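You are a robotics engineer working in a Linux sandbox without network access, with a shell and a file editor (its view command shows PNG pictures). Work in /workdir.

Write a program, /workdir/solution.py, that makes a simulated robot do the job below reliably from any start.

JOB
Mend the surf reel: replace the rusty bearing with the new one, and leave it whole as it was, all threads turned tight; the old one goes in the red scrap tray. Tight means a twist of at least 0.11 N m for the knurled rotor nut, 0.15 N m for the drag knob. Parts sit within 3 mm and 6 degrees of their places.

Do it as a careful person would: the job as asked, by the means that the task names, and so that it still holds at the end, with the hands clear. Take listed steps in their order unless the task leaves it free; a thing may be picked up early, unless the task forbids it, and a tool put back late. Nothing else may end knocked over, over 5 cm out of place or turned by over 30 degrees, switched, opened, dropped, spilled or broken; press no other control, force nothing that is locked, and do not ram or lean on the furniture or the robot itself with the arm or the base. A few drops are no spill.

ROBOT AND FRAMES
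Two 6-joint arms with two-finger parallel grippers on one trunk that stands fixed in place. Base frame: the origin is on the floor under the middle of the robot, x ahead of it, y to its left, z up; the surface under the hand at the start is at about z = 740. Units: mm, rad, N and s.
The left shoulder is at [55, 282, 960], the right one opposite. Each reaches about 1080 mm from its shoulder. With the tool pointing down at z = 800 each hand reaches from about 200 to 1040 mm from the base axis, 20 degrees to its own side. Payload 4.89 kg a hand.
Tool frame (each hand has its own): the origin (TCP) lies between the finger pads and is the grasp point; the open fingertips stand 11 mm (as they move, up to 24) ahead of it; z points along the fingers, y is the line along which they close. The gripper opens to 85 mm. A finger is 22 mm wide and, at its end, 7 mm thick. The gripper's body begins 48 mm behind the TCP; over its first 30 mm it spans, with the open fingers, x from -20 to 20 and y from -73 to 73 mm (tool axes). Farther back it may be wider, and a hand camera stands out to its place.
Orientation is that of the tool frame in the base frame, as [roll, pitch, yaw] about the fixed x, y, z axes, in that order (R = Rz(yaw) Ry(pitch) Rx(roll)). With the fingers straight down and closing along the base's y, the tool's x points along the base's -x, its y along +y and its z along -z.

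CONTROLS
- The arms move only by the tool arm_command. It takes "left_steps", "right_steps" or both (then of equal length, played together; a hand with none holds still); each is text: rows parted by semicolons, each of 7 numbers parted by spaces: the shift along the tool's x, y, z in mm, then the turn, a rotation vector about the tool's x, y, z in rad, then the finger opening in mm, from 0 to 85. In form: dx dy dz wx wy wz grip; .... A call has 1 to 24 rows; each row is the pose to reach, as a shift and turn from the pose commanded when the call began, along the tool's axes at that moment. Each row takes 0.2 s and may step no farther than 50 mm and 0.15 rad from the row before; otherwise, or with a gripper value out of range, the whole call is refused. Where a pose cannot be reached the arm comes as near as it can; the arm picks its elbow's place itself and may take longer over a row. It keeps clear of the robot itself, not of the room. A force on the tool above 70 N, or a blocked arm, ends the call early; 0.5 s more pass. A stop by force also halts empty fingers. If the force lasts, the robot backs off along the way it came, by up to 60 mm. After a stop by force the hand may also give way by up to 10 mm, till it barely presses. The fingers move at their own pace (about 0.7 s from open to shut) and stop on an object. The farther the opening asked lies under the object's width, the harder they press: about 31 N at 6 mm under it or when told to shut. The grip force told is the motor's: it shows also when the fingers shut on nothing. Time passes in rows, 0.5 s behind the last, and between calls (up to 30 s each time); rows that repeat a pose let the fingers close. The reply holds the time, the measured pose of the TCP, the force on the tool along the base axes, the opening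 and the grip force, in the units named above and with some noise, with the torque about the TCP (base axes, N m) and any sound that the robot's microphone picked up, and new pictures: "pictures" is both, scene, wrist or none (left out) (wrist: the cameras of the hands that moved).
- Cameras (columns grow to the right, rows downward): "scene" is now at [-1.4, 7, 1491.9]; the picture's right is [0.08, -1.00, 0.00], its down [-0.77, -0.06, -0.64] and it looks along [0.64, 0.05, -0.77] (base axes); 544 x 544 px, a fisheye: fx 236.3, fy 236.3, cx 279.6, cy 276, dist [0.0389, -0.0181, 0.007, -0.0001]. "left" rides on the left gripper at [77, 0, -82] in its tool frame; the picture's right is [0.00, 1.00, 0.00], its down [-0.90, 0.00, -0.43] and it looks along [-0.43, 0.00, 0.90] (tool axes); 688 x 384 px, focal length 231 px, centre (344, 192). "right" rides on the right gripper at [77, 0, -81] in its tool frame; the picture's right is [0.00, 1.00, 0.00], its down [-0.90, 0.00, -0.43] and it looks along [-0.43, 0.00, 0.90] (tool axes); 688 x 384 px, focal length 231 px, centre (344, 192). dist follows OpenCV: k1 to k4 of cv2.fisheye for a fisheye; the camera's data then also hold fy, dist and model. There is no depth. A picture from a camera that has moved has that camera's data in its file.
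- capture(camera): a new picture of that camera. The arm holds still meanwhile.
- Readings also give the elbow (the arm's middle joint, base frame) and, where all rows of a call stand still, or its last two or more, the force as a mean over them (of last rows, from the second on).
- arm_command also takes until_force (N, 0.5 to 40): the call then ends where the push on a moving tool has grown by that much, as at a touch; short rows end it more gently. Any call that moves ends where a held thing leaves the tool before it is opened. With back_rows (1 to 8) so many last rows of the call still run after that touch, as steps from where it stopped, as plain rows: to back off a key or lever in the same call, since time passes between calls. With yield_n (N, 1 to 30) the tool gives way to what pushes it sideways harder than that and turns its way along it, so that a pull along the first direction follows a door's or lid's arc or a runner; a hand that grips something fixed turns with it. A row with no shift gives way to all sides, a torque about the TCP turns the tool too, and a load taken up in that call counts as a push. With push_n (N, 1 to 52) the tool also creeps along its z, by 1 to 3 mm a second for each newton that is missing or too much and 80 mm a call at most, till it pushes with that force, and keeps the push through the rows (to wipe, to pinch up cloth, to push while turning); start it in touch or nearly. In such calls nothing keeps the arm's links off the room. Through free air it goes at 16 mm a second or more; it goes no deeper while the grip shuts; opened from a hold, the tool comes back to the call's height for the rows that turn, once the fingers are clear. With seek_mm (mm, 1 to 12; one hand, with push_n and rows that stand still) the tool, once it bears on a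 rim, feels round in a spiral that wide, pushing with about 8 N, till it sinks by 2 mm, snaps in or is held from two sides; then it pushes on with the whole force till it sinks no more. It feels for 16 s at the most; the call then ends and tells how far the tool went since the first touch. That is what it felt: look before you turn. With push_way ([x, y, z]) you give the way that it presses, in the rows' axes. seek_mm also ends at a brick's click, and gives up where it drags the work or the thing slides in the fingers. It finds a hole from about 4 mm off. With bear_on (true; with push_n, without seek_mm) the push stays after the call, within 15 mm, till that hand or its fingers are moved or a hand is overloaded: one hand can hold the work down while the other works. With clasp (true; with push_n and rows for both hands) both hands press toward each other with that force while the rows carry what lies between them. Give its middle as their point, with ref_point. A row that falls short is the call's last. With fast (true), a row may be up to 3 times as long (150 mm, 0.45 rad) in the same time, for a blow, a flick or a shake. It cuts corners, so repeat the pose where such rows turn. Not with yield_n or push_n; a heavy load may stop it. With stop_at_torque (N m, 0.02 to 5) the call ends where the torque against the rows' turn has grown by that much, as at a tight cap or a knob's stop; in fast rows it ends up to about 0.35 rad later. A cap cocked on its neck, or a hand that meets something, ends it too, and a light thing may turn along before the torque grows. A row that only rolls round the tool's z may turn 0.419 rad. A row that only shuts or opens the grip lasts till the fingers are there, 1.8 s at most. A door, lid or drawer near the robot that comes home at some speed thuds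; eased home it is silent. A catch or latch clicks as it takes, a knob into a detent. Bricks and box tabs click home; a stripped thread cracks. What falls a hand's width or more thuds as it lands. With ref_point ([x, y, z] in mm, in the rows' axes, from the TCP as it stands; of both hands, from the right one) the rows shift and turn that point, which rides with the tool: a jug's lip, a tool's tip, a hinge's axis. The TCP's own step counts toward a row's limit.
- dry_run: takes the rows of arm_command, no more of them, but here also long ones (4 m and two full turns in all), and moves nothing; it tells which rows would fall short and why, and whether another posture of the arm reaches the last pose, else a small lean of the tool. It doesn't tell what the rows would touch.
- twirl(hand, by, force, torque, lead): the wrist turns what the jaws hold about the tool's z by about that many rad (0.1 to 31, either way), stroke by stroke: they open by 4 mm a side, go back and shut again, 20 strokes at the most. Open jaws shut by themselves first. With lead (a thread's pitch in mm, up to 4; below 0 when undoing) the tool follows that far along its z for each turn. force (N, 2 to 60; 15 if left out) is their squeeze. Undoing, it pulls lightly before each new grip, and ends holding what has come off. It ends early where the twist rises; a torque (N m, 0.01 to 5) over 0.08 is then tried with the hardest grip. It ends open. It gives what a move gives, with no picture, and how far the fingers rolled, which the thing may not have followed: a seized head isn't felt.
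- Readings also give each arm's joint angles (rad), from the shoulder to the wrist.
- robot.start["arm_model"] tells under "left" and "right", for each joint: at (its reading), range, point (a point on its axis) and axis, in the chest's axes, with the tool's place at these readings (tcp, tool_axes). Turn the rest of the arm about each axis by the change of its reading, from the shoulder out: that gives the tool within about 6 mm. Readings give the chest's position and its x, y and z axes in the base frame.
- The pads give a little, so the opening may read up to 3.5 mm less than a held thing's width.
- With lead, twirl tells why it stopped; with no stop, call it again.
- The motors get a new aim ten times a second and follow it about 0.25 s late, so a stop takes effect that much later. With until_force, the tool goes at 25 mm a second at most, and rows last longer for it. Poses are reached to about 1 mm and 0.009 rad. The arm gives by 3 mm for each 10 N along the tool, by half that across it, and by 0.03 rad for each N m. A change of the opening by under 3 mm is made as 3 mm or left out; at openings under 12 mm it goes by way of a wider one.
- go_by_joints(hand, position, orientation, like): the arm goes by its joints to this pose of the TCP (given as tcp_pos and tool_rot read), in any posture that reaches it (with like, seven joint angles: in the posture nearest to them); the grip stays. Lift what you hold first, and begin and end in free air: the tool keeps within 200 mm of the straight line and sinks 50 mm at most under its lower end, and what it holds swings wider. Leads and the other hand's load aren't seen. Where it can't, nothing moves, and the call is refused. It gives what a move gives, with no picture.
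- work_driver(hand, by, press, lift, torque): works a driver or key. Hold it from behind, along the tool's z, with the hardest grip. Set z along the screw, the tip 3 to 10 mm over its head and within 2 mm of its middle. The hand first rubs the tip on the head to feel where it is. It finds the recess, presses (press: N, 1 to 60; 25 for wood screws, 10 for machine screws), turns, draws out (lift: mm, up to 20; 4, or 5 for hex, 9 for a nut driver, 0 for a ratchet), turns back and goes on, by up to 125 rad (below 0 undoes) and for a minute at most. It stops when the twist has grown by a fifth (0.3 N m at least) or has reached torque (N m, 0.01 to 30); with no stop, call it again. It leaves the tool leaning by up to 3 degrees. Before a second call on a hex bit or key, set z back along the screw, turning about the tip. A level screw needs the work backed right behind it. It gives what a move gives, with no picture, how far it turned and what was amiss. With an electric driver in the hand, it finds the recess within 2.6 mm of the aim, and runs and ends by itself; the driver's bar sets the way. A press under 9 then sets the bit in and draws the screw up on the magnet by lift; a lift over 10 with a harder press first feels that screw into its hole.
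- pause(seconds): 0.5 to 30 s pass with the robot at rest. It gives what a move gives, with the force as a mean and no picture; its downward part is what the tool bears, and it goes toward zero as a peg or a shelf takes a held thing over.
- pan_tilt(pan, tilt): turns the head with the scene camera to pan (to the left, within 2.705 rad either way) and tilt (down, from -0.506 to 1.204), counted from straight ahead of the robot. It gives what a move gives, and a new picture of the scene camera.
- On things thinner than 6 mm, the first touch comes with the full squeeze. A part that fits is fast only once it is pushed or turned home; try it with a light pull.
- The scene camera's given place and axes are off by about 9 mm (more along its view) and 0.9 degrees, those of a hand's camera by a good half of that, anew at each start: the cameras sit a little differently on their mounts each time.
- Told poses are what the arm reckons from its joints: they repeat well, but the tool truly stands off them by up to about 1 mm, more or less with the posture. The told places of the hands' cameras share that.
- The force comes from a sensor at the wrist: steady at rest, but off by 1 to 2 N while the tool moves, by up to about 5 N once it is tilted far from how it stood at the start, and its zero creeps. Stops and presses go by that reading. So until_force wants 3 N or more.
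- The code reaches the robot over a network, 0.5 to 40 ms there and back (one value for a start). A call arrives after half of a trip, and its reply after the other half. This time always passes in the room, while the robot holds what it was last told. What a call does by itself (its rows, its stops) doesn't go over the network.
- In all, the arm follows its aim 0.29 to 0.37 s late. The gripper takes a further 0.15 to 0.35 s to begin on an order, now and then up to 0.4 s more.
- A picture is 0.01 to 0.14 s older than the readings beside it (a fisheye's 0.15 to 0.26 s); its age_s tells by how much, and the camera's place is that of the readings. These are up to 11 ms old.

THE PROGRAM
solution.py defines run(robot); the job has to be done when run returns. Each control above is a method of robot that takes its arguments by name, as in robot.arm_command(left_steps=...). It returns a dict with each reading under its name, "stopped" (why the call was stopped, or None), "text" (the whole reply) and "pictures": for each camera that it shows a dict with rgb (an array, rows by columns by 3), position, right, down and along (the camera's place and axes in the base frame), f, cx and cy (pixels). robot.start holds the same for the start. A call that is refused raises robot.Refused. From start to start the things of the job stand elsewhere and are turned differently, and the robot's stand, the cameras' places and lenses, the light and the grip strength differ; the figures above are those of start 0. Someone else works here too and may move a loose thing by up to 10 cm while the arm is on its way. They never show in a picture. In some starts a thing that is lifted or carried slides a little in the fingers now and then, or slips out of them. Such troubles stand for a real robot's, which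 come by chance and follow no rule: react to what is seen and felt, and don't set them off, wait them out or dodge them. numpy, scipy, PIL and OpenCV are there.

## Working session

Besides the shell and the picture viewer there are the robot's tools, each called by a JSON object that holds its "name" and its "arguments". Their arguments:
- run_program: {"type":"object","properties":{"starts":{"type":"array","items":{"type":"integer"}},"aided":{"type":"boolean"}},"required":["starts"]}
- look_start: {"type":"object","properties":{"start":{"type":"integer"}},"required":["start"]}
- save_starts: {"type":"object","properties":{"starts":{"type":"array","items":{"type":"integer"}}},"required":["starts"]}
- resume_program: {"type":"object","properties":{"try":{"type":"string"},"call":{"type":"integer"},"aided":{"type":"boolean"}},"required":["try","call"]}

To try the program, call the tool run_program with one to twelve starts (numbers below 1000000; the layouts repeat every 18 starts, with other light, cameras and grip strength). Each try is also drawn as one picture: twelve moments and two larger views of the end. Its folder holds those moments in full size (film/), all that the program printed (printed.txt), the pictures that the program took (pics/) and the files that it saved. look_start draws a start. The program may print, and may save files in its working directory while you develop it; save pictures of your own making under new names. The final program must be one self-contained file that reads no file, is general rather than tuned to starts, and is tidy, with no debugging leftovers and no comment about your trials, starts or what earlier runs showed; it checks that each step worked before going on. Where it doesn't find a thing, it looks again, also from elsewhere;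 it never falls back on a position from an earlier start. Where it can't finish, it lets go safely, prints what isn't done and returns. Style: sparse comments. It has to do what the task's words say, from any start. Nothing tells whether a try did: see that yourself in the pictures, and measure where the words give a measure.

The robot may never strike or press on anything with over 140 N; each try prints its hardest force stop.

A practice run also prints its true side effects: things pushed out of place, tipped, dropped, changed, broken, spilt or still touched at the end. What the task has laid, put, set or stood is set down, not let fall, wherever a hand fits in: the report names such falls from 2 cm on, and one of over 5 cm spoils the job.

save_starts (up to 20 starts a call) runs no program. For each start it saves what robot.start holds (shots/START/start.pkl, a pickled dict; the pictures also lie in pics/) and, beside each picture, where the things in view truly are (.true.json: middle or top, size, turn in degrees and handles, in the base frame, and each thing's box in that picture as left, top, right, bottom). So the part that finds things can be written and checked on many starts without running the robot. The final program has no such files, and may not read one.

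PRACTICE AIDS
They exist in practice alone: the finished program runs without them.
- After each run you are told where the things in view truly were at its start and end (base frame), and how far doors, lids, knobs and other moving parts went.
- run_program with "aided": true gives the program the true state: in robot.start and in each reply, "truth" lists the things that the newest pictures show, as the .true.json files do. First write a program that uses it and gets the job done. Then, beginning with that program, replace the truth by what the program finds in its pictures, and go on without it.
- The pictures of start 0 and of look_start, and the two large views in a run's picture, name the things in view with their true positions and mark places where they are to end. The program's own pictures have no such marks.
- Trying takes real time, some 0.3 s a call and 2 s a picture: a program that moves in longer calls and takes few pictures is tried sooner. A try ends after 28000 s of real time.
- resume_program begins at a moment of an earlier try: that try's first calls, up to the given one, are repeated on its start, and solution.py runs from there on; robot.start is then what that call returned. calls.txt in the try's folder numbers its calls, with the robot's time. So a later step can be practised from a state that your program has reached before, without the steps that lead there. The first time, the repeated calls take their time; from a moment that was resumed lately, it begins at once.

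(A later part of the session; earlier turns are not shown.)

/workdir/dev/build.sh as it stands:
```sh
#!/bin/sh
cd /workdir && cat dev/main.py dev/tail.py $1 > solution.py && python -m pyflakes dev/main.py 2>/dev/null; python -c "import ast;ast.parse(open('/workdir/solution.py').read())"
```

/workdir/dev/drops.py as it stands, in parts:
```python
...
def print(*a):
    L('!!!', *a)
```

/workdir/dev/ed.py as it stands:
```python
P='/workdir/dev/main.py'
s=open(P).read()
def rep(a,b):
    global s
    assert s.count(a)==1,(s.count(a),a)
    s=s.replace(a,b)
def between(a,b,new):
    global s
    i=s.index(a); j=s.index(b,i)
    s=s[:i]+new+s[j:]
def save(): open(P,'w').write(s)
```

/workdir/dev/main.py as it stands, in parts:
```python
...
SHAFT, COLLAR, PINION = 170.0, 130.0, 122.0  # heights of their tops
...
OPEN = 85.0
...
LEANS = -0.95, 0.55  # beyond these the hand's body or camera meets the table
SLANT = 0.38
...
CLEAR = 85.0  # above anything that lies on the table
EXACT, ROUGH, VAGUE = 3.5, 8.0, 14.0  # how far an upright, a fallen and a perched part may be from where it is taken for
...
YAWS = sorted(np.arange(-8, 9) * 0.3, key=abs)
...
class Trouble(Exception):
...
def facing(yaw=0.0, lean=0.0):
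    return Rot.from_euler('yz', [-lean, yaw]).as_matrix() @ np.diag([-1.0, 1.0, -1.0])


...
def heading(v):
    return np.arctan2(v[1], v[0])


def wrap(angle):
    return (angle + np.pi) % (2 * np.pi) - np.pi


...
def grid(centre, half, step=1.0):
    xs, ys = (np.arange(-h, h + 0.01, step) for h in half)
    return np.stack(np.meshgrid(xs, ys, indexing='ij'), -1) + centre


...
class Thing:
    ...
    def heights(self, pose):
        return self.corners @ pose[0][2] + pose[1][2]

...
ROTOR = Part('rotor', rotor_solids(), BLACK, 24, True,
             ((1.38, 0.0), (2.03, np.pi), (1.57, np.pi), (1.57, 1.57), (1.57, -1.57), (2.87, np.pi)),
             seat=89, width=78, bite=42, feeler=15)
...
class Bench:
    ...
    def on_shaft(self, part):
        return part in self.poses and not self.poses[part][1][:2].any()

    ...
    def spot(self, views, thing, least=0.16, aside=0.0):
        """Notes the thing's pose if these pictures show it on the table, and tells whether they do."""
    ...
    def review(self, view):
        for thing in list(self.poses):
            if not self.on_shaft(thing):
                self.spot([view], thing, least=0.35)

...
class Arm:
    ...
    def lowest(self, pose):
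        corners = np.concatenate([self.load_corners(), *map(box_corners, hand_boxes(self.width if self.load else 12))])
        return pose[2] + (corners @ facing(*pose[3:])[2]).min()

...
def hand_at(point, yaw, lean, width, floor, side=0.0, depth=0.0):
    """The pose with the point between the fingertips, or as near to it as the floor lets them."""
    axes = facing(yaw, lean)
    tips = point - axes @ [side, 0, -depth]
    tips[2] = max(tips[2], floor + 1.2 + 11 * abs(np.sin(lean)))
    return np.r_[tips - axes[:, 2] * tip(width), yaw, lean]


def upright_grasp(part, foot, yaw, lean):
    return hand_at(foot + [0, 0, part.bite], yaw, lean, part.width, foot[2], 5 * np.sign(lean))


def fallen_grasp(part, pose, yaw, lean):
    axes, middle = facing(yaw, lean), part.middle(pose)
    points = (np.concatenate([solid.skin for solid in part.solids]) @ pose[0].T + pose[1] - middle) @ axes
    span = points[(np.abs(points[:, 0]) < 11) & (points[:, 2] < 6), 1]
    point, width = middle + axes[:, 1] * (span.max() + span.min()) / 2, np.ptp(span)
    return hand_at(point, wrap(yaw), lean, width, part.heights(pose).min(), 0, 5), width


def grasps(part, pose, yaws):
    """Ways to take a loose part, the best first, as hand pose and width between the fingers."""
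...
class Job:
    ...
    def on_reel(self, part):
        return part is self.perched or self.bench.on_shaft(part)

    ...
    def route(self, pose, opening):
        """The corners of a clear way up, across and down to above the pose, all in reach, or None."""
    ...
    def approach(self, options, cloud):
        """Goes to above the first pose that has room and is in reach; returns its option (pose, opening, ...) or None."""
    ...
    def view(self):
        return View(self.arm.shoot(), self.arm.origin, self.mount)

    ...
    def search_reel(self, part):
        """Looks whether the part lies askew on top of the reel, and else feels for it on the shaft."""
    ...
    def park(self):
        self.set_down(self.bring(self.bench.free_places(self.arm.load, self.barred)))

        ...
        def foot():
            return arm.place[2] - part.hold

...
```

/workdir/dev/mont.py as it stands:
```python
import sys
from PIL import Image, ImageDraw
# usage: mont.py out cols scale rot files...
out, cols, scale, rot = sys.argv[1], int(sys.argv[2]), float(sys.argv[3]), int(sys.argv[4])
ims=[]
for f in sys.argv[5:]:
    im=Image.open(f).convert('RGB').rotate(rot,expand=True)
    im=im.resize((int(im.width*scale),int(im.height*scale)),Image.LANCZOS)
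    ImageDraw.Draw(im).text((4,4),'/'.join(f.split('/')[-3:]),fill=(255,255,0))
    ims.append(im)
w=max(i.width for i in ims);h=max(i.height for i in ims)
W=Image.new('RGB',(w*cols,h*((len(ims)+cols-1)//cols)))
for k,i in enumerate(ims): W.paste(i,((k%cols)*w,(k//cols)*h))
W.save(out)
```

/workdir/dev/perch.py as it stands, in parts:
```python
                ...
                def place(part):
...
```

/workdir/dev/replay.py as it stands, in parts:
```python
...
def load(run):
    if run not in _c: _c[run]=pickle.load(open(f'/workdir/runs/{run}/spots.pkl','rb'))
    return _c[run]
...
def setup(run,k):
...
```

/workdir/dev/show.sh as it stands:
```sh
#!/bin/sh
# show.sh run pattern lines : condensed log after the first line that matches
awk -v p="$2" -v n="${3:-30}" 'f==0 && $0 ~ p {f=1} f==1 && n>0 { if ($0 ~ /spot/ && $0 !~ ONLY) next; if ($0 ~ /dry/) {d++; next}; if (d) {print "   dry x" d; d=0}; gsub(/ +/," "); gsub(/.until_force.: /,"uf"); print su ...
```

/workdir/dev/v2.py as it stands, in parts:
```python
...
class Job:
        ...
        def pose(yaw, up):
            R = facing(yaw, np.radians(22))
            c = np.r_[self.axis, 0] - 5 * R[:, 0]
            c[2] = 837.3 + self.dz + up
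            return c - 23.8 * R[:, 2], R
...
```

```bash
cd /workdir && sh dev/show.sh 035_start14 'DROP 5' 400 'nut' | grep -v '^ *#' | grep -v '^ TRUE' | grep -v 'False' | head -14 | cut -c1-160; sh dev/show.sh 035_start17 'DROP 8' 400 'spacer' | grep -v '^ *#' | grep -v '^ TRUE' | grep -v False | head -14 | cut -c1-160; grep '!!!' runs/035_start13/log.txt | sed 's/  */ /g' | uniq -c | head -20;  grep '!!!' runs/035_start9/log.txt | sed 's/  */ /g' | uniq -c | head
```

```text
 !!! DROP 5 call 499 at [-90. -44.] foot 151 -> TRUE [ -1.21 -105.62] yaw 10.0 tilt 90 foot [ 0. 25.]
 !!! rotor nut: it slipped out of the fingers
 > recover rotor nut
 > search_reel rotor nut
 > feel rotor nut
 > put_on rotor nut
 spot 73 pic [49] rotor nut True ([ 2.13 -106.4 ] yaw 0 tilt 0 m0.38 s0.91) TRUE [ -1.21 -105.62] yaw 10.0 tilt 90 foot [ 0. 25.]
 > look_at rotor nut
 spot 74 pic [50, 51, 52] rotor nut True ([ 1.08 -106.07] yaw -80 tilt 90 m0.53 s0.84) TRUE [ -1.21 -105.62] yaw 10.0 tilt 90 foot [ 0. 25.]
 = True
 > pick rotor nut
 !!! rotor nut: the fingers did not get round it
 > recover rotor nut
 > put_on rotor nut
 !!! DROP 8 call 492 at [ 2. -31.] foot 182 -> TRUE [ 13.12 -36.72] yaw 94.0 tilt 90 foot [-4. 21.]
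 !!! spacer: it slipped out of the fingers
 > recover spacer
 > search_reel spacer
 > feel spacer
 > put_on spacer
 spot 83 pic [70] spacer True ([ 12.84 -35.55] yaw -176 tilt 90 m0.34 s1.00) TRUE [ 13.12 -36.72] yaw 94.0 tilt 90 foot [-4. 21.]
 > look_at spacer
 spot 84 pic [71, 72, 73] spacer True ([ 12.22 -36.61] yaw -175 tilt 90 m0.61 s1.00) TRUE [ 13.12 -36.72] yaw 94.0 tilt 90 foot [-4. 21.]
 = True
 > pick spacer
 !!! spacer: the fingers did not get round it
 > recover spacer
 > put_on spacer
      3  !!! rotor: something lay in the way
      1  !!! rotor: it slipped out of the fingers
      1  !!! DROP 1 call 617 at [-15. 26.] foot 182 -> TRUE [-156.65 29.93] yaw 173.0 tilt 180 foot [0. 9.]
      1  !!! new bearing: it slipped out of the fingers
      1  !!! DROP 2 call 662 at [-31. 6.] foot 182 -> TRUE [-318.65 -20.07] yaw 71.0 tilt 0 foot [-740. -731.]
      1  !!! new bearing: it slipped out of the fingers
      5  !!! new bearing: the new bearing is nowhere in sight
      1  !!! drag knob: it slipped out of the fingers
      1  !!! DROP 1 call 281 at [-54. 105.] foot 94 -> TRUE [-51.74 106.98] yaw 154.0 tilt 0 foot [0. 9.]
      1  !!! new bearing: it slipped out of the fingers
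      1  !!! DROP 2 call 324 at [-52. 105.] foot 94 -> TRUE [-52.74 106.98] yaw 165.0 tilt 0 foot [0. 9.]
      1  !!! new bearing: it slipped out of the fingers
      1  !!! DROP 3 call 365 at [-53. 105.] foot 36 -> TRUE [-48.74 102.98] yaw 160.0 tilt 0 foot [0. 9.]
      1  !!! new bearing: it slipped out of the fingers
```

```bash
cd /workdir && sh dev/show.sh 035_start13 'take_off rotor$' 75 'xxx' | cut -c1-150
```

```text
 > take_off rotor
 #176 t340 n4 g36 [-90.15 -44.87 206.82] j0.29 F [0.6, -0.3, -0.2] T-0.02 w 36.5 
 #177 t341 n4 g36 [ 0.05 0.23 206.22] j0.32 F [0.4, -0.4, 0.0] T-0.02 w 36.5 
 #178 t343 n2 g85 [ 0.05 0.23 206.22] j0.32 F [0.31, -0.47, -0.1] T-0.02 w 85.2 
 #179 t348 n18 g85 {uf7} [ 0.25 0.03 144.02] j0.32 F [0.2, -0.7, 0.5] T-0.01 w 85.2 
 #180 t349 n2 g67 [ 0.15 0.13 144.32] j0.32 F [0.17, -0.74, 0.73] T-0.01 w 78.0 
 #181 t352 n9 g67 [ 0.15 -0.07 237.82] j0.32 F [0.6, -0.1, -2.1] T-0.03 w 78.0 
 > bring
 #183 t354 n9 g67 [ 59.55 -270.27 237.82] j-0.14 F [0.3, 0.6, -0.6] T-0.02 w 78.0 
 #184 t356 n5 g67 [ 59.55 -269.67 111.42] j-0.14 F [0.6, -0.5, -0.5] T-0.02 w 78.0 
 = [ 60.03 -269.89 55.88 0. 0. ]
 > set_down
 #185 t359 n20 g67 {uf4} [ 60.45 -269.97 72.72] j-0.14 F [0.5, 0.1, 1.4] T0.01 w 78.0 TOUCH 
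 !!! rotor: something lay in the way
 > recover rotor
 #186 t361 n5 g67 [ 59.85 -270.07 111.82] j-0.14 F [0.5, -0.6, -1.4] T-0.03 w 78.0 
 #188 t363 n8 g67 [ 59.55 -270.17 330.82] j-0.14 F [1.1, -0.3, -1.5] T-0.03 w 78.0 
 #189 t366 n10 g67 [-18.45 0.83 330.62] j0.33 F [0.8, -1.2, -1.1] T-0.02 w 78.0 
 #190 t367 n2 g67 [-20.45 -0.97 329.42] j0.34 F [0.9, 0.3, -1.2] T-0.02 w 78.0 
 > bring
 #193 t375 n10 g67 [ -91.05 -299.67 329.02] j-0.26 F [0.2, 0.2, -0.7] T-0.02 w 78.0 
 #194 t377 n8 g67 [ -90.05 -299.67 111.22] j-0.26 F [0.7, -0.3, -0.7] T-0.01 w 78.0 
 = [ -89.97 -299.89 55.88 0. 0. ]
 > set_down
 #195 t380 n21 g67 {uf4} [ -89.55 -299.97 72.72] j-0.27 F [0.7, -0.2, 0.3] T-0.01 w 78.0 TOUCH 
 !!! rotor: something lay in the way
 > recover rotor
 #196 t382 n5 g67 [ -90.35 -299.57 111.72] j-0.27 F [1.2, -1.5, -1.5] T-0.02 w 78.0 
 #198 t384 n8 g67 [ -90.45 -300.07 330.12] j-0.27 F [0.7, -0.8, -1.6] T-0.03 w 78.0 
 #199 t387 n10 g67 [-19.35 0.03 330.52] j0.33 F [0.1, -0.4, -0.8] T-0.02 w 78.0 
 > bring
 #202 t394 n10 g67 [ -15.95 -300.47 329.92] j-0.23 F [0.7, -0.7, -0.9] T-0.02 w 78.0 
 #203 t396 n8 g67 [ -14.65 -299.77 112.22] j-0.23 F [0.7, -0.7, -0.5] T0.00 w 78.0 
 = [ -14.97 -299.89 55.88 0. 0. ]
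 > set_down
 #204 t399 n21 g67 {uf4} [ -14.95 -299.27 72.92] j-0.23 F [0.2, -0.4, 0.7] T0.00 w 78.0 TOUCH 
 !!! rotor: something lay in the way
 > recover rotor
 #205 t401 n5 g67 [ -15.05 -299.27 111.82] j-0.22 F [0.2, -0.1, -1.4] T-0.03 w 78.0 
 #207 t403 n8 g67 [ -15.95 -299.27 330.22] j-0.23 F [0.4, -0.3, -1.0] T-0.02 w 78.0 
 #208 t406 n10 g67 [-18.95 -0.57 330.32] j0.33 F [0.9, -1.4, -1.4] T-0.02 w 78.0 
 #209 t407 n2 g67 [-18.85 -0.47 330.12] j0.33 F [1.0, -1.5, -1.4] T-0.02 w 78.0 
 > bring
 #212 t414 n10 g67 [-59.25 174.23 330.12] j0.61 F [1.1, -0.9, -0.3] T-0.01 w 67.2 LOST thud
 !!! rotor: it slipped out of the fingers
 > recover rotor
 #213 t415 n2 g67 [-59.35 174.53 330.02] j0.61 F [0.6, -1.0, -0.4] T-0.01 w 67.2 
 > search_reel rotor
 > feel rotor
 #215 t417 n7 g67 [ -0.55 0.13 330.12] j0.32 F [0.1, -0.2, -0.2] T-0.02 w 67.2 
 #216 t419 n2 g15 [ -0.55 0.13 330.02] j0.33 F [0.29, -0.44, -0.26] T-0.01 w 14.9 
 #217 t420 n3 g15 [ -0.25 0.33 280.22] j0.32 F [0.7, -0.9, 1.0] T-0.01 w 14.9 
 #218 t425 n22 g15 {uf4} [ 0.05 0.53 183.22] j0.33 F [1.4, -0.1, 0.7] T0.01 w 14.9 
 #219 t429 n16 g15 {uf4} [ 0.15 0.73 131.82] j0.33 F [0.6, -0.3, 0.2] T-0.01 w 14.9 
 #220 t431 n8 g15 [ -0.25 0.43 206.52] j0.33 F [0.5, -0.8, -0.8] T-0.02 w 14.9 
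 = False
 TRUE [112.35 457.93] yaw 170.0 tilt 116 foot [-22. 73.]
 TRUE [112.35 457.93] yaw 170.0 tilt 116 foot [-22. 73.]
 #222 t433 n5 g15 [ -0.05 0.13 329.62] j0.32 F [1.1, -0.8, -0.8] T-0.03 w 14.9 
 #223 t434 n2 g15 [-19.65 -0.37 329.62] j0.33 F [1.7, -0.6, -0.3] T-0.02 w 14.9 
 #224 t436 n2 g85 [-19.75 -0.27 329.62] j0.33 F [1.82, -0.71, -0.19] T0.00 w 84.7 
 TRUE [112.35 457.93] yaw 170.0 tilt 116 foot [-22. 73.]
 > take_off rotor
 #227 t442 n3 g85 [-19.75 -0.47 390.02] j0.33 F [0.8, -1.0, -0.3] T-0.01 w 84.7 
 #228 t444 n6 g85 [ -0.15 -169.57 389.92] j0.03 F [1.3, -0.6, -0.4] T-0.01 w 84.7 
 #231 t452 n12 g85 [ -0.25 200.13 390.02] j0.59 F [0.4, -1.4, -0.3] T-0.02 w 84.7 
 #234 t459 n7 g85 [ -0.35 0.03 389.72] j0.32 F [0.6, -0.7, -0.1] T-0.01 w 84.7 
 #237 t468 n14 g85 [ 49.95 -110.07 390.32] j-1.44 F [0.4, -0.2, 0.4] T-0.01 w 84.7 
 #238 t470 n6 g85 [ 49.35 -110.07 240.12] j-1.44 F [1.1, -0.5, 0.3] T-0.01 w 84.7 
 #241 t479 n22 g85 [ 50.65 83.43 239.72] j1.61 F [0.5, -1.3, -0.9] T-0.02 w 84.7 
 #242 t481 n4 g85 [ 50.95 109.33 240.02] j2.02 F [1.1, -1.0, -0.3] T-0.02 w 84.7 
 #245 t486 n3 g85 [ 50.55 109.33 300.12] j2.02 F [1.2, -0.9, -0.6] T-0.02 w 84.7 
 #246 t490 n15 g85 [ -69.95 -329.77 299.02] j-0.32 F [0.9, -0.1, -0.4] T-0.01 w 84.7 
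 #249 t499 n19 g85 [-90.75 280.43 300.12] j0.75 F [0.7, -1.3, 0.0] T0.00 w 84.7 
 #252 t505 n4 g85 [-90.75 279.63 390.22] j0.75 F [0.8, -0.6, -0.8] T-0.02 w 84.7 
```

```bash
cd /workdir && ls runs/035_start13/pics | grep right.png | head -20 | tr '\n' ' '; python dev/mont.py /tmp/k.png 2 1 180 $(ls runs/035_start13/pics/18*_right.png runs/035_start13/pics/19*_right.png runs/035_start13/pics/20*_right.png | head -2)
```

```text
000_right.png 003_right.png 007_right.png 010_right.png 014_right.png 017_right.png 021_right.png 024_right.png 028_right.png 1002_right.png 1005_right.png 1009_right.png 1013_right.png 1017_right.png 1022_right.png 1026_right.png 1029_right.png 1032_right.png 1036_right.png 1040_right.png ls: cannot access 'runs/035_start13/pics/18*_right.png': No such file or directory
ls: cannot access 'runs/035_start13/pics/19*_right.png': No such file or directory
ls: cannot access 'runs/035_start13/pics/20*_right.png': No such file or directory
Traceback (most recent call last):
  File "/workdir/dev/mont.py", line 11, in <module>
    w=max(i.width for i in ims);h=max(i.height for i in ims)
ValueError: max() iterable argument is empty
```

View /tmp/k.png

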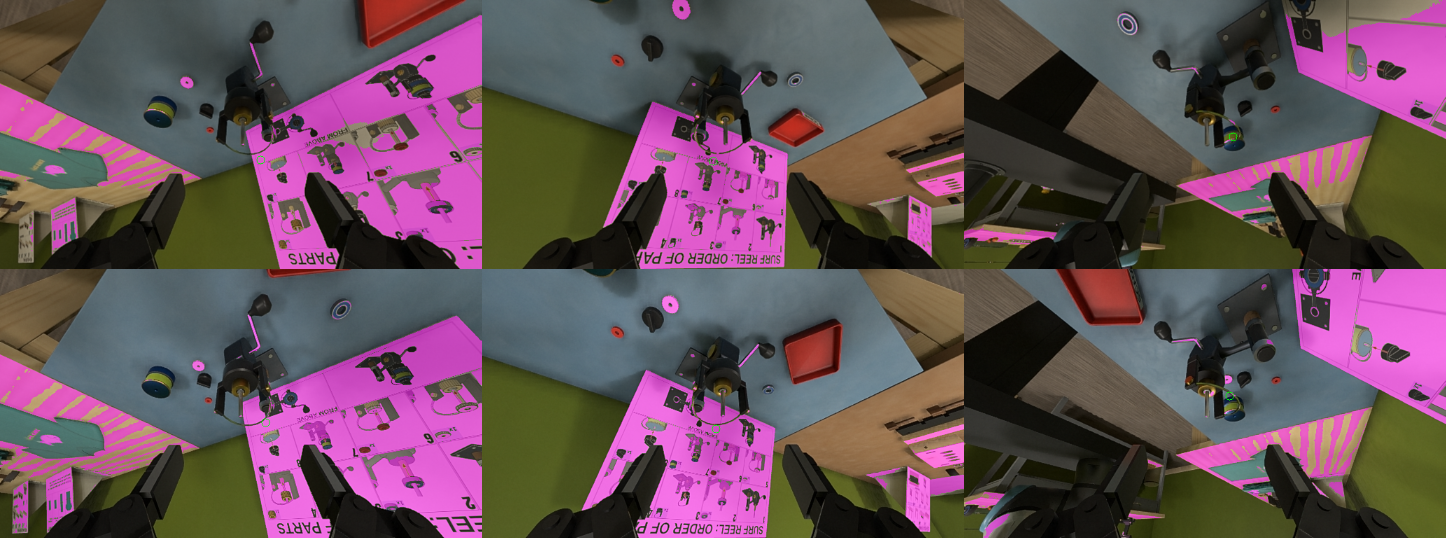

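```bash
cd /workdir && ls runs/035_start13/pics | grep right.png | sort -n | head -22 | tr '\n' ' '; grep -n capture runs/035_start13/calls.txt | head -14 | cut -c1-80; ls runs/035_start13/film
```

```text
000_right.png 003_right.png 007_right.png 010_right.png 014_right.png 017_right.png 021_right.png 024_right.png 028_right.png 229_right.png 239_right.png 249_right.png 266_right.png 270_right.png 273_right.png 277_right.png 281_right.png 285_right.png 290_right.png 293_right.png 298_right.png 408_right.png 3:3 4.6 s capture
6:6 6.6 s capture
9:9 9.8 s capture
12:12 12.1 s capture
15:15 13.8 s capture
18:18 17.3 s capture
21:21 20.9 s capture
24:24 24.4 s capture
191:191 366.8 s capture
200:200 386.8 s capture
210:210 407.0 s capture
225:225 435.9 s capture
229:229 444.3 s capture
232:232 452.2 s capture
00_0s.png
01_49s.png
02_99s.png
03_140s.png
04_229s.png
05_367s.png
06_594s.png
07_769s.png
08_903s.png
09_1067s.png
10_1312s.png
11_1606s.png
```

```bash
cd /workdir && python dev/mont.py /tmp/k.png 2 1 180 runs/035_start13/pics/229_right.png runs/035_start13/pics/249_right.png runs/035_start13/film/05_367s.png
```

```text
(no output)
```

View /tmp/k.png

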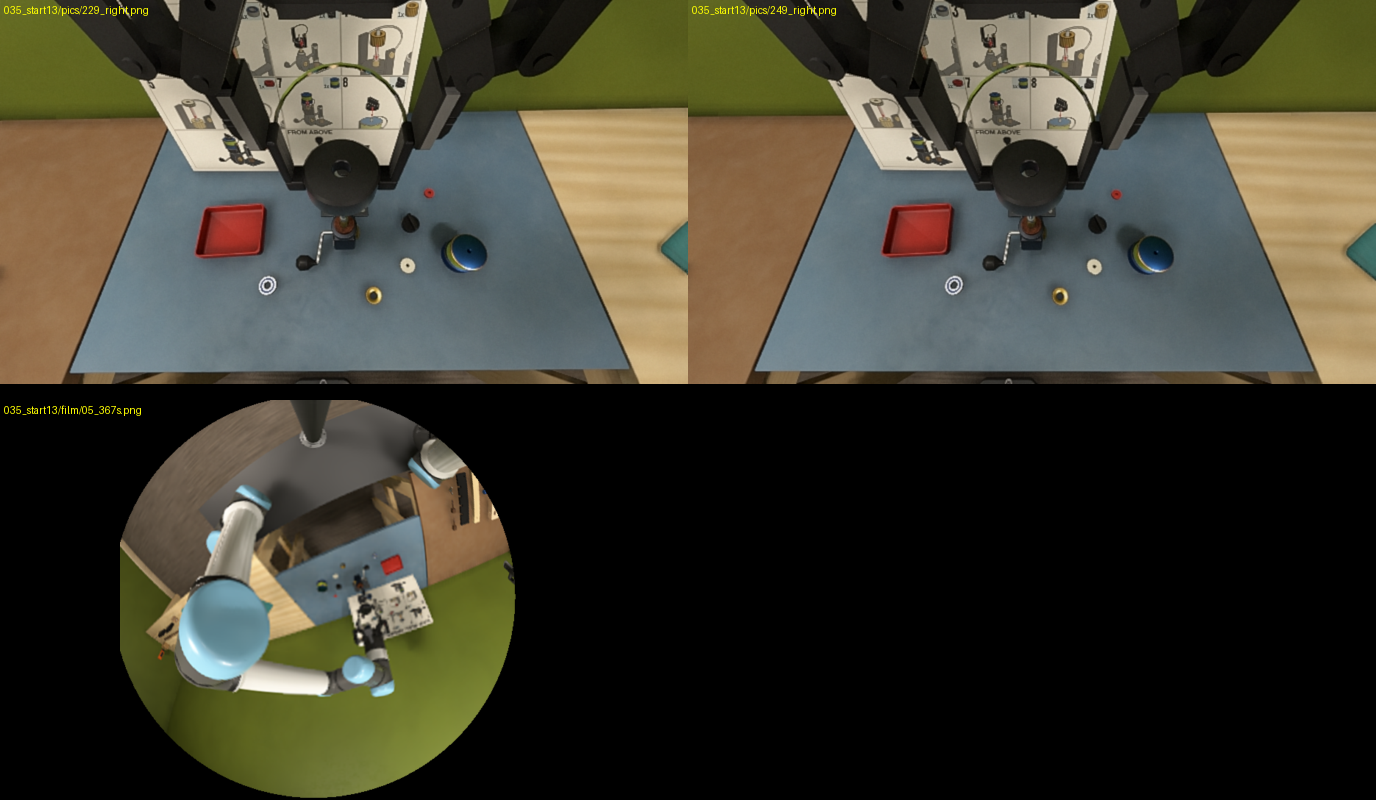

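```bash
cd /workdir && cat > /tmp/e.py <<'E'
import sys; sys.path.insert(0,'/workdir/dev')
import ed
ed.rep("""    torque: float = 0.0
    twin: bool""","""    sag: float = 8.0  # how far it can slide in the fingers and still be held
    torque: float = 0.0
    twin: bool""")
ed.rep("seat=89, width=78, bite=42, feeler=15)","seat=89, width=78, bite=42, feeler=15, sag=20)")
ed.rep("""        lowest, way, level = self.arm.lowest(pose), facing(*pose[3:])[:, 2], CLEAR
""","""        lowest, way, level = self.arm.lowest(pose), facing(*pose[3:])[:, 2], CLEAR
        gap = 4 + (self.arm.load.sag if self.arm.load else 8)
""")
ed.rep("np.array([0, 0, 1]), 12 + max([SHAFT, *tops])","np.array([0, 0, 1]), gap + max([SHAFT, *tops])")
ed.rep("""            level = 12 + max([12, *(thing.heights(at).max() for thing, at in self.bench.poses.items()
                                    if not""","""            level = gap + max([12, *(thing.heights(at).max() for thing, at in self.bench.poses.items()
                                     if not""")
ed.rep("""        if not arm.load and (part not in bench.poses or self.on_reel(part)):
            self.search_reel(part)
        if not self.on_reel(part) and self.travel(np.array([-20, 0, 330, 0, 0.0]), None if arm.load else OPEN):
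            bench.review(self.view())
        if arm.load:
            self.park()
""","""        if arm.load:
            bench.review(self.view())
            return self.park()
        if part not in bench.poses or self.on_reel(part):
            self.search_reel(part)
        if not self.on_reel(part) and self.travel(np.array([-20, 0, 330, 0, 0.0]), OPEN):
            bench.review(self.view())
""")
ed.rep("""        if arm.place[2] > pose[2] + arm.doubt + 1.5:
            self.barred.append(xy)
            arm.doubt += 6
            raise Trouble('something lay in the way')
""","""        early = arm.place[2] - pose[2]
        if early > arm.doubt + 1.5:
            # If it lands as early elsewhere, it merely hangs lower in the fingers.
            self.barred.append(xy)
            arm.doubt = early + 1
            raise Trouble('it landed early')
""")
ed.rep("""        places = grid([-30, -30], [150, 330], 15).reshape(-1, 2)""","""        places = grid([-15, -30], [165, 330], 15).reshape(-1, 2)""")
ed.rep("""the best first: near, apart from the others and not beyond them.\"\"\"""","""the best first: near, apart from the others and not toward the table's edge.\"\"\"""")
ed.rep("""        cost = np.linalg.norm(places - [35, -125], axis=1) + 8 * np.maximum(0, 48 - room) + 1000 * (room < 20)
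""","""        cost = np.linalg.norm(places - [45, -125], axis=1) + 8 * np.maximum(0, 48 - room) + 1000 * (room < 20)
        cost += 3 * np.maximum(0, -places[:, 0] - 0.2 * np.abs(places[:, 1]))
""")
ed.rep("""    if turn[2, 2] > 0.95:
        own = heading(turn[:, 0])
        return [(upright_grasp(part, foot, yaw, lean), part.width) for lean in (0, SLANT, -SLANT, -2 * SLANT)
                for yaw in ([own, wrap(own + np.pi)] if part is ROTOR else yaws)]
""","""    if turn[2, 2] > 0.95:
        own = heading(turn[:, 0])
        return [(upright_grasp(part, foot, yaw, lean), part.width) for lean in (0, SLANT, -SLANT, -2 * SLANT, *LEANS)
                for yaw in ([own, wrap(own + np.pi)] if part is ROTOR else yaws)]
""")
ed.rep("""    # Leaning the other way then stands the part up. The last holds, by its ends, only serve to move it.
    holds = [(np.pi, 0.4), (np.pi, 0.2), (0, -0.8), (np.pi, 0), (0, -0.5), (0, 0), (np.pi, -0.5), (0, 0.4),
             *((side * np.pi / 2, lean) for lean in (0, -0.4, 0.4) for side in (1, -1))]
    found = [fallen_grasp(part, pose, way + turn, lean) for turn, lean in holds for way in ways]
""","""    # Leaning the other way then stands the part up. The holds that follow only serve to move it.
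    holds = (np.pi, 0.4), (np.pi, 0.2), (0, -0.8), (np.pi, 0), (0, -0.5), (0, 0), (np.pi, -0.5), (0, 0.4)
    found = [fallen_grasp(part, pose, way + turn, lean) for turn, lean in holds for way in ways]
    for turn in (4, -4, 3, -3, 5, -5, 1, -1, 7, -7, 2, -2, 6, -6) if len(ways) < 3 else ():
        found += [fallen_grasp(part, pose, ways[0] + turn * np.pi / 8, lean) for lean in (0, -0.4, 0.4, *LEANS)]
""")
ed.save()
E
python /tmp/e.py; cat > dev/t_room.py <<'E'
import sys; sys.path.insert(0,'/workdir/dev')
from replay import *
import pickle
class R:
    Refused=Trouble
    start=pickle.load(open(sorted(glob.glob('/workdir/shots/*/start.pkl'))[0],'rb'))
def job_for(b):
    j=Job(R()); j.bench=b; j.arm.pose=np.array([0,0,330,0,0.]); j.arm.width=85
    j.arm.reaches=lambda c: abs(c[-1][3])<2.75
    def travel(pose,opening=None):
        return bool(j.route(pose,opening))
    j.travel=travel
    return j
def plan(j,part):
    b=j.bench; pose=b.poses[part]
    options=[(hand,min(OPEN,w+spare),w) for spare in (13,8) for hand,w in grasps(part,pose,YAWS)]
    cloud=b.cloud(part)
    return j.approach(options,cloud[cloud[:,2]>part.heights(pose).min()+4.5])
if __name__=='__main__':
  for run,k in (('035_start14',74),('035_start17',84),('034_start8',133)):
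    b,views,th,kw,tr,o=setup(run,k); b.spot(views,th,**kw); t=time.time()
    print(run,th.name,plan(job_for(b),th),time.time()-t,{t.name:p[1].round().tolist() for t,p in b.poses.items() if not b.on_shaft(t)})
E
python dev/t_room.py
```

```text
035_start14 rotor nut (array([   1.08, -106.07,   31.29,   -0.61,    0.  ]), np.float64(41.142849891224586), np.float64(28.14284989122459)) 10.6742262840271 {'scrap tray': [9.0, 196.0, 0.0], 'new bearing': [51.0, 90.0, 0.0], 'drag knob': [31.0, -119.0, 0.0], 'spool': [-30.0, -194.0, 0.0], 'spacer': [89.0, -164.0, 0.0], 'click ratchet': [-46.0, -102.0, 0.0], 'rotor nut': [-0.0, -99.0, 12.0]}
035_start17 spacer (array([ 13.58, -52.37,  24.36,  -1.48,  -0.95]), np.float64(14.050000000000002), np.float64(6.0500000000000025)) 29.401519775390625 {'scrap tray': [29.0, 173.0, 0.0], 'new bearing': [-76.0, 142.0, 0.0], 'drag knob': [29.0, -120.0, 0.0], 'spool': [121.0, -149.0, 0.0], 'spacer': [15.0, -36.0, 10.0]}
034_start8 rotor None 3.2660069465637207 {'scrap tray': [24.0, 202.0, 0.0], 'new bearing': [-78.0, 62.0, 0.0], 'drag knob': [16.0, -114.0, 0.0], 'spool': [-57.0, -174.0, 0.0], 'spacer': [89.0, -165.0, 0.0], 'click ratchet': [-46.0, -105.0, 0.0], 'rotor nut': [-92.0, -44.0, 0.0], 'rotor': [231.0, -162.0, 0.0]}
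```

```bash
cd /workdir && cat > /tmp/e.py <<'E'
import sys; sys.path.insert(0,'/workdir/dev')
import ed
ed.rep("""    if turn[2, 2] > 0.95:
        own = heading(turn[:, 0])
        return [(upright_grasp(part, foot, yaw, lean), part.width) for lean in (0, SLANT, -SLANT, -2 * SLANT, *LEANS)
                for yaw in ([own, wrap(own + np.pi)] if part is ROTOR else yaws)]
""","""    if turn[2, 2] > 0.95:
        if part is ROTOR:
            yaws = wrap(heading(turn[:, 0]) + np.array([0, np.pi]))
        holds = list(product((0, SLANT, -SLANT, -2 * SLANT, *LEANS), yaws))
        found = [(upright_grasp(part, foot, yaw, lean), part.width) for lean, yaw in holds]
        if part is ROTOR:
            # Where the open hand has no room, it is moved by one of its arms.
            found = found[:6] + [(hand_at(foot + turn @ [0, side, part.bite], yaw, lean, 5, 0), 5)
                                 for lean, yaw in holds[:6] for side in (36.5, -36.5)]
        return found
""")
ed.rep("""            square = np.diag(facing() @ self.arm.grasp[0]) > 0.99
            if self.arm.doubt == EXACT and square[2] and (square[0] or part is not ROTOR):
                return
""","""            turn, foot = self.arm.grasp
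            square = np.diag(facing() @ turn) > 0.99
            if self.arm.doubt == EXACT and abs(foot[1]) < 2 and square[2] and (square[0] or part is not ROTOR):
                return
""")
ed.save()
E
python /tmp/e.py; python dev/t_room.py | tail -1 | cut -c1-150; sh dev/build.sh
```

```text
034_start8 rotor (array([ 193.99, -168.11,   64.67,    1.5 ,    0.38]), 18, 5) 3.879868507385254 {'scrap tray': [24.0, 202.0, 0.0], 'new bearing': [-7
```

{"name": "run_program", "arguments": {"starts": [201,202,203,204,205,206,207,208,209,210,211,212]}}

```text
start 201: the program ran to its end; ended at 984 s after 495 calls; force stops 0; side effects: none; picture: runs/036_start201/film.png
truly, at the start (base frame, mm): new bearing middle [698.0, 196.0, 744.0], turned -127.0 degrees; rotor middle [700.0, -100.0, 866.0], turned -90.0 degrees; reel spool middle [692.0, -100.0, 879.0], turned -90.0 degrees; drag knob middle [692.0, -100.0, 913.0], turned -90.0 degrees; red scrap tray top [687.0, 86.0, 744.0], turned 150.0 degrees; scrap tray middle [687.0, 86.0, 752.0], turned 150.0 degrees
truly, at the end (base frame, mm): new bearing middle [692.0, -100.0, 836.0], turned -133.0 degrees; rotor middle [700.0, -100.0, 866.0], turned -92.0 degrees; reel spool middle [692.0, -100.0, 879.0], turned -96.0 degrees; drag knob middle [692.0, -100.0, 914.0], turned 87.0 degrees; rusty bearing middle [687.0, 85.0, 748.0], turned -71.0 degrees; red scrap tray top [687.0, 86.0, 744.0], turned 150.0 degrees; leaflet middle [916.0, 5.0, 883.0], turned -90.0 degrees; scrap tray middle [687.0, 86.0, 752.0], turned 150.0 degrees
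The reel is mended.

start 202: the program ran to its end; ended at 972 s after 520 calls; force stops 0; side effects: none; picture: runs/036_start202/film.png
truly, at the start (base frame, mm): new bearing middle [648.0, -294.0, 744.0], turned -57.0 degrees; rotor middle [650.0, -200.0, 866.0], turned -90.0 degrees; reel spool middle [642.0, -200.0, 879.0], turned -90.0 degrees; drag knob middle [642.0, -200.0, 913.0], turned -90.0 degrees; red scrap tray top [670.0, -44.0, 744.0], turned -31.0 degrees
truly, at the end (base frame, mm): new bearing middle [643.0, -200.0, 837.0], turned -96.0 degrees; rotor middle [650.0, -200.0, 866.0], turned -91.0 degrees; reel spool middle [642.0, -200.0, 879.0], turned -98.0 degrees; drag knob middle [642.0, -200.0, 914.0], turned 84.0 degrees; rusty bearing middle [670.0, -45.0, 748.0], turned -74.0 degrees; red scrap tray top [670.0, -44.0, 744.0], turned -31.0 degrees; leaflet middle [865.0, -113.0, 883.0], turned -92.0 degrees; scrap tray middle [670.0, -44.0, 752.0], turned -31.0 degrees
spacer: it slipped out of the fingers
The reel is mended.

start 203: the program ran to its end; ended at 958 s after 489 calls; force stops 0; side effects: none; picture: runs/036_start203/film.png
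truly, at the start (base frame, mm): new bearing middle [503.0, 33.0, 744.0], turned -65.0 degrees; rotor middle [650.0, -100.0, 866.0], turned -90.0 degrees; reel spool middle [642.0, -100.0, 879.0], turned -90.0 degrees; drag knob middle [642.0, -100.0, 913.0], turned -90.0 degrees; red scrap tray top [688.0, 44.0, 744.0], turned 120.0 degrees
truly, at the end (base frame, mm): new bearing middle [642.0, -100.0, 836.0], turned -65.0 degrees; rotor middle [650.0, -101.0, 866.0], turned -91.0 degrees; reel spool middle [642.0, -100.0, 879.0], turned -98.0 degrees; drag knob middle [642.0, -100.0, 914.0], turned 91.0 degrees; rusty bearing middle [688.0, 42.0, 748.0], turned -90.0 degrees; red scrap tray top [689.0, 44.0, 744.0], turned 120.0 degrees; leaflet middle [870.0, -9.0, 883.0], turned -91.0 degrees; scrap tray middle [689.0, 44.0, 752.0], turned 120.0 degrees
The reel is mended.

start 204: the program ran to its end; ended at 961 s after 486 calls; force stops 0; side effects: none; picture: runs/036_start204/film.png
truly, at the start (base frame, mm): new bearing middle [478.0, -41.0, 744.0], turned -110.0 degrees; rotor middle [600.0, -100.0, 866.0], turned -90.0 degrees; reel spool middle [592.0, -100.0, 879.0], turned -90.0 degrees; drag knob middle [592.0, -100.0, 913.0], turned -90.0 degrees; red scrap tray top [487.0, 102.0, 744.0], turned -60.0 degrees; scrap tray middle [487.0, 102.0, 752.0], turned -60.0 degrees
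truly, at the end (base frame, mm): new bearing middle [592.0, -100.0, 837.0], turned -108.0 degrees; rotor middle [601.0, -100.0, 866.0], turned -92.0 degrees; reel spool middle [592.0, -100.0, 879.0], turned -96.0 degrees; drag knob middle [592.0, -100.0, 914.0], turned 89.0 degrees; rusty bearing middle [489.0, 102.0, 748.0], turned -90.0 degrees; red scrap tray top [488.0, 102.0, 744.0], turned -60.0 degrees; leaflet middle [819.0, -13.0, 883.0], turned -89.0 degrees; scrap tray middle [488.0, 102.0, 752.0], turned -60.0 degrees
The reel is mended.

start 205: the program ran to its end; ended at 1039 s after 549 calls; force stops 0; side effects: none; picture: runs/036_start205/film.png
truly, at the start (base frame, mm): new bearing middle [519.0, 97.0, 744.0], turned 99.0 degrees; rotor middle [600.0, -100.0, 866.0], turned -90.0 degrees; reel spool middle [592.0, -100.0, 879.0], turned -90.0 degrees; drag knob middle [592.0, -100.0, 913.0], turned -90.0 degrees; red scrap tray top [640.0, 41.0, 744.0], turned 93.0 degrees; scrap tray middle [640.0, 41.0, 752.0], turned 93.0 degrees; leaflet middle [818.0, 5.0, 883.0], turned -89.0 degrees
truly, at the end (base frame, mm): new bearing middle [592.0, -100.0, 837.0], turned 104.0 degrees; rotor middle [600.0, -100.0, 866.0], turned -93.0 degrees; reel spool middle [592.0, -100.0, 879.0], turned -102.0 degrees; drag knob middle [592.0, -100.0, 914.0], turned 85.0 degrees; rusty bearing middle [641.0, 41.0, 748.0], turned -90.0 degrees; red scrap tray top [640.0, 41.0, 744.0], turned 93.0 degrees; leaflet middle [818.0, 5.0, 883.0], turned -89.0 degrees; scrap tray middle [640.0, 41.0, 752.0], turned 93.0 degrees
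click ratchet: the fingers did not close on it
The reel is mended.

start 206: the program ran to its end; ended at 1136 s after 583 calls; force stops 0; side effects: none; picture: runs/036_start206/film.png
truly, at the start (base frame, mm): new bearing middle [514.0, 61.0, 744.0], turned -104.0 degrees; rotor middle [600.0, 0.0, 866.0], turned -90.0 degrees; reel spool middle [592.0, 0.0, 879.0], turned -90.0 degrees; drag knob middle [592.0, 0.0, 913.0], turned -90.0 degrees; red scrap tray top [611.0, 202.0, 744.0], turned 175.0 degrees; leaflet middle [814.0, 91.0, 883.0], turned -92.0 degrees; scrap tray middle [611.0, 202.0, 752.0], turned 175.0 degrees
truly, at the end (base frame, mm): new bearing middle [592.0, 0.0, 836.0], turned -105.0 degrees; rotor middle [600.0, 0.0, 866.0], turned -90.0 degrees; reel spool middle [592.0, 0.0, 879.0], turned -98.0 degrees; drag knob middle [592.0, 0.0, 914.0], turned 85.0 degrees; rusty bearing middle [611.0, 200.0, 748.0], turned -102.0 degrees; red scrap tray top [611.0, 202.0, 744.0], turned 175.0 degrees; leaflet middle [814.0, 91.0, 883.0], turned -92.0 degrees; scrap tray middle [611.0, 202.0, 752.0], turned 175.0 degrees
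new bearing: it slipped out of the fingers
new bearing: it slipped out of the fingers
The reel is mended.

start 207: the program ran to its end; ended at 968 s after 492 calls; force stops 0; side effects: none; picture: runs/036_start207/film.png
truly, at the start (base frame, mm): new bearing middle [538.0, 55.0, 744.0], turned 146.0 degrees; rotor middle [600.0, -50.0, 866.0], turned -90.0 degrees; reel spool middle [592.0, -50.0, 879.0], turned -90.0 degrees; drag knob middle [592.0, -50.0, 913.0], turned -90.0 degrees; red scrap tray top [622.0, 190.0, 744.0], turned -90.0 degrees; scrap tray middle [622.0, 190.0, 752.0], turned -90.0 degrees
truly, at the end (base frame, mm): new bearing middle [592.0, -50.0, 836.0], turned -137.0 degrees; rotor middle [600.0, -50.0, 866.0], turned -90.0 degrees; reel spool middle [592.0, -50.0, 879.0], turned -96.0 degrees; drag knob middle [592.0, -50.0, 914.0], turned 87.0 degrees; rusty bearing middle [623.0, 191.0, 748.0], turned -90.0 degrees; red scrap tray top [622.0, 190.0, 744.0], turned -90.0 degrees; leaflet middle [821.0, 30.0, 883.0], turned -89.0 degrees; scrap tray middle [622.0, 190.0, 752.0], turned -90.0 degrees
The reel is mended.

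start 208: the program ran to its end; ended at 1074 s after 550 calls; force stops 0; side effects: none; picture: runs/036_start208/film.png
truly, at the start (base frame, mm): new bearing middle [495.0, -51.0, 744.0], turned 170.0 degrees; rotor middle [600.0, -100.0, 866.0], turned -90.0 degrees; reel spool middle [592.0, -100.0, 879.0], turned -90.0 degrees; drag knob middle [592.0, -100.0, 913.0], turned -90.0 degrees; red scrap tray top [594.0, 75.0, 744.0], turned -146.0 degrees; scrap tray middle [594.0, 75.0, 752.0], turned -146.0 degrees
truly, at the end (base frame, mm): new bearing middle [592.0, -100.0, 836.0], turned 166.0 degrees; rotor middle [600.0, -100.0, 866.0], turned -91.0 degrees; reel spool middle [592.0, -100.0, 879.0], turned -98.0 degrees; drag knob middle [592.0, -100.0, 914.0], turned 70.0 degrees; rusty bearing middle [594.0, 75.0, 748.0], turned -108.0 degrees; red scrap tray top [594.0, 75.0, 744.0], turned -146.0 degrees; leaflet middle [808.0, -45.0, 883.0], turned -91.0 degrees; scrap tray middle [594.0, 75.0, 752.0], turned -146.0 degrees
rotor nut: it slipped out of the fingers
The reel is mended.

start 209: the program ran to its end; ended at 1003 s after 512 calls; force stops 0; side effects: none; picture: runs/036_start209/film.png
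truly, at the start (base frame, mm): new bearing middle [734.0, -36.0, 744.0], turned 158.0 degrees; rotor middle [700.0, -200.0, 866.0], turned -90.0 degrees; reel spool middle [692.0, -200.0, 879.0], turned -90.0 degrees; drag knob middle [692.0, -200.0, 913.0], turned -90.0 degrees; red scrap tray top [616.0, -44.0, 744.0], turned 61.0 degrees
truly, at the end (base frame, mm): new bearing middle [692.0, -200.0, 836.0], turned 164.0 degrees; rotor middle [700.0, -200.0, 866.0], turned -90.0 degrees; reel spool middle [692.0, -199.0, 879.0], turned -99.0 degrees; drag knob middle [692.0, -200.0, 914.0], turned 90.0 degrees; rusty bearing middle [617.0, -44.0, 748.0], turned -90.0 degrees; red scrap tray top [617.0, -44.0, 744.0], turned 61.0 degrees; leaflet middle [919.0, -92.0, 883.0], turned -92.0 degrees; scrap tray middle [617.0, -44.0, 752.0], turned 61.0 degrees
spacer: the fingers did not close on it
The reel is mended.

start 210: the program ran to its end; ended at 965 s after 488 calls; force stops 0; side effects: none; picture: runs/036_start210/film.png
truly, at the start (base frame, mm): new bearing middle [537.0, 9.0, 744.0], turned -140.0 degrees; rotor middle [600.0, -100.0, 866.0], turned -90.0 degrees; reel spool middle [592.0, -100.0, 879.0], turned -90.0 degrees; drag knob middle [592.0, -100.0, 913.0], turned -90.0 degrees; red scrap tray top [492.0, 162.0, 744.0], turned -153.0 degrees; scrap tray middle [492.0, 162.0, 752.0], turned -153.0 degrees
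truly, at the end (base frame, mm): new bearing middle [592.0, -100.0, 837.0], turned -89.0 degrees; rotor middle [600.0, -100.0, 866.0], turned -91.0 degrees; reel spool middle [592.0, -100.0, 879.0], turned -100.0 degrees; drag knob middle [592.0, -100.0, 914.0], turned 86.0 degrees; rusty bearing middle [492.0, 162.0, 748.0], turned -107.0 degrees; red scrap tray top [492.0, 162.0, 744.0], turned -153.0 degrees; leaflet middle [803.0, 7.0, 883.0], turned -85.0 degrees; scrap tray middle [492.0, 162.0, 752.0], turned -153.0 degrees
The reel is mended.

start 211: the program ran to its end; ended at 932 s after 486 calls; force stops 0; side effects: none; picture: runs/036_start211/film.png
truly, at the start (base frame, mm): new bearing middle [518.0, 27.0, 744.0], turned -7.0 degrees; rotor middle [600.0, -100.0, 866.0], turned -90.0 degrees; reel spool middle [592.0, -100.0, 879.0], turned -90.0 degrees; drag knob middle [592.0, -100.0, 913.0], turned -90.0 degrees; red scrap tray top [610.0, 100.0, 744.0], turned 93.0 degrees; scrap tray middle [610.0, 100.0, 752.0], turned 93.0 degrees; leaflet middle [811.0, 1.0, 883.0], turned -91.0 degrees
truly, at the end (base frame, mm): new bearing middle [592.0, -100.0, 837.0], turned -14.0 degrees; rotor middle [600.0, -100.0, 866.0], turned -90.0 degrees; reel spool middle [592.0, -100.0, 879.0], turned -94.0 degrees; drag knob middle [592.0, -100.0, 914.0], turned 92.0 degrees; rusty bearing middle [612.0, 99.0, 748.0], turned -90.0 degrees; red scrap tray top [610.0, 100.0, 744.0], turned 93.0 degrees; leaflet middle [811.0, 1.0, 883.0], turned -91.0 degrees; scrap tray middle [610.0, 100.0, 752.0], turned 93.0 degrees
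The reel is mended.

start 212: the program ran to its end; ended at 1007 s after 495 calls; force stops 0; side effects: none; picture: runs/036_start212/film.png
truly, at the start (base frame, mm): new bearing middle [693.0, -109.0, 744.0], turned 87.0 degrees; rotor middle [650.0, -200.0, 866.0], turned -90.0 degrees; reel spool middle [642.0, -200.0, 879.0], turned -90.0 degrees; drag knob middle [642.0, -200.0, 913.0], turned -90.0 degrees; red scrap tray top [650.0, -7.0, 744.0], turned -36.0 degrees
truly, at the end (base frame, mm): new bearing middle [642.0, -200.0, 836.0], turned 105.0 degrees; rotor middle [650.0, -200.0, 866.0], turned -91.0 degrees; reel spool middle [642.0, -200.0, 879.0], turned -95.0 degrees; drag knob middle [642.0, -200.0, 914.0], turned -106.0 degrees; rusty bearing middle [651.0, -6.0, 748.0], turned -73.0 degrees; red scrap tray top [650.0, -7.0, 744.0], turned -36.0 degrees; leaflet middle [865.0, -104.0, 883.0], turned -92.0 degrees; scrap tray middle [650.0, -7.0, 752.0], turned -36.0 degrees
The reel is mended.
```

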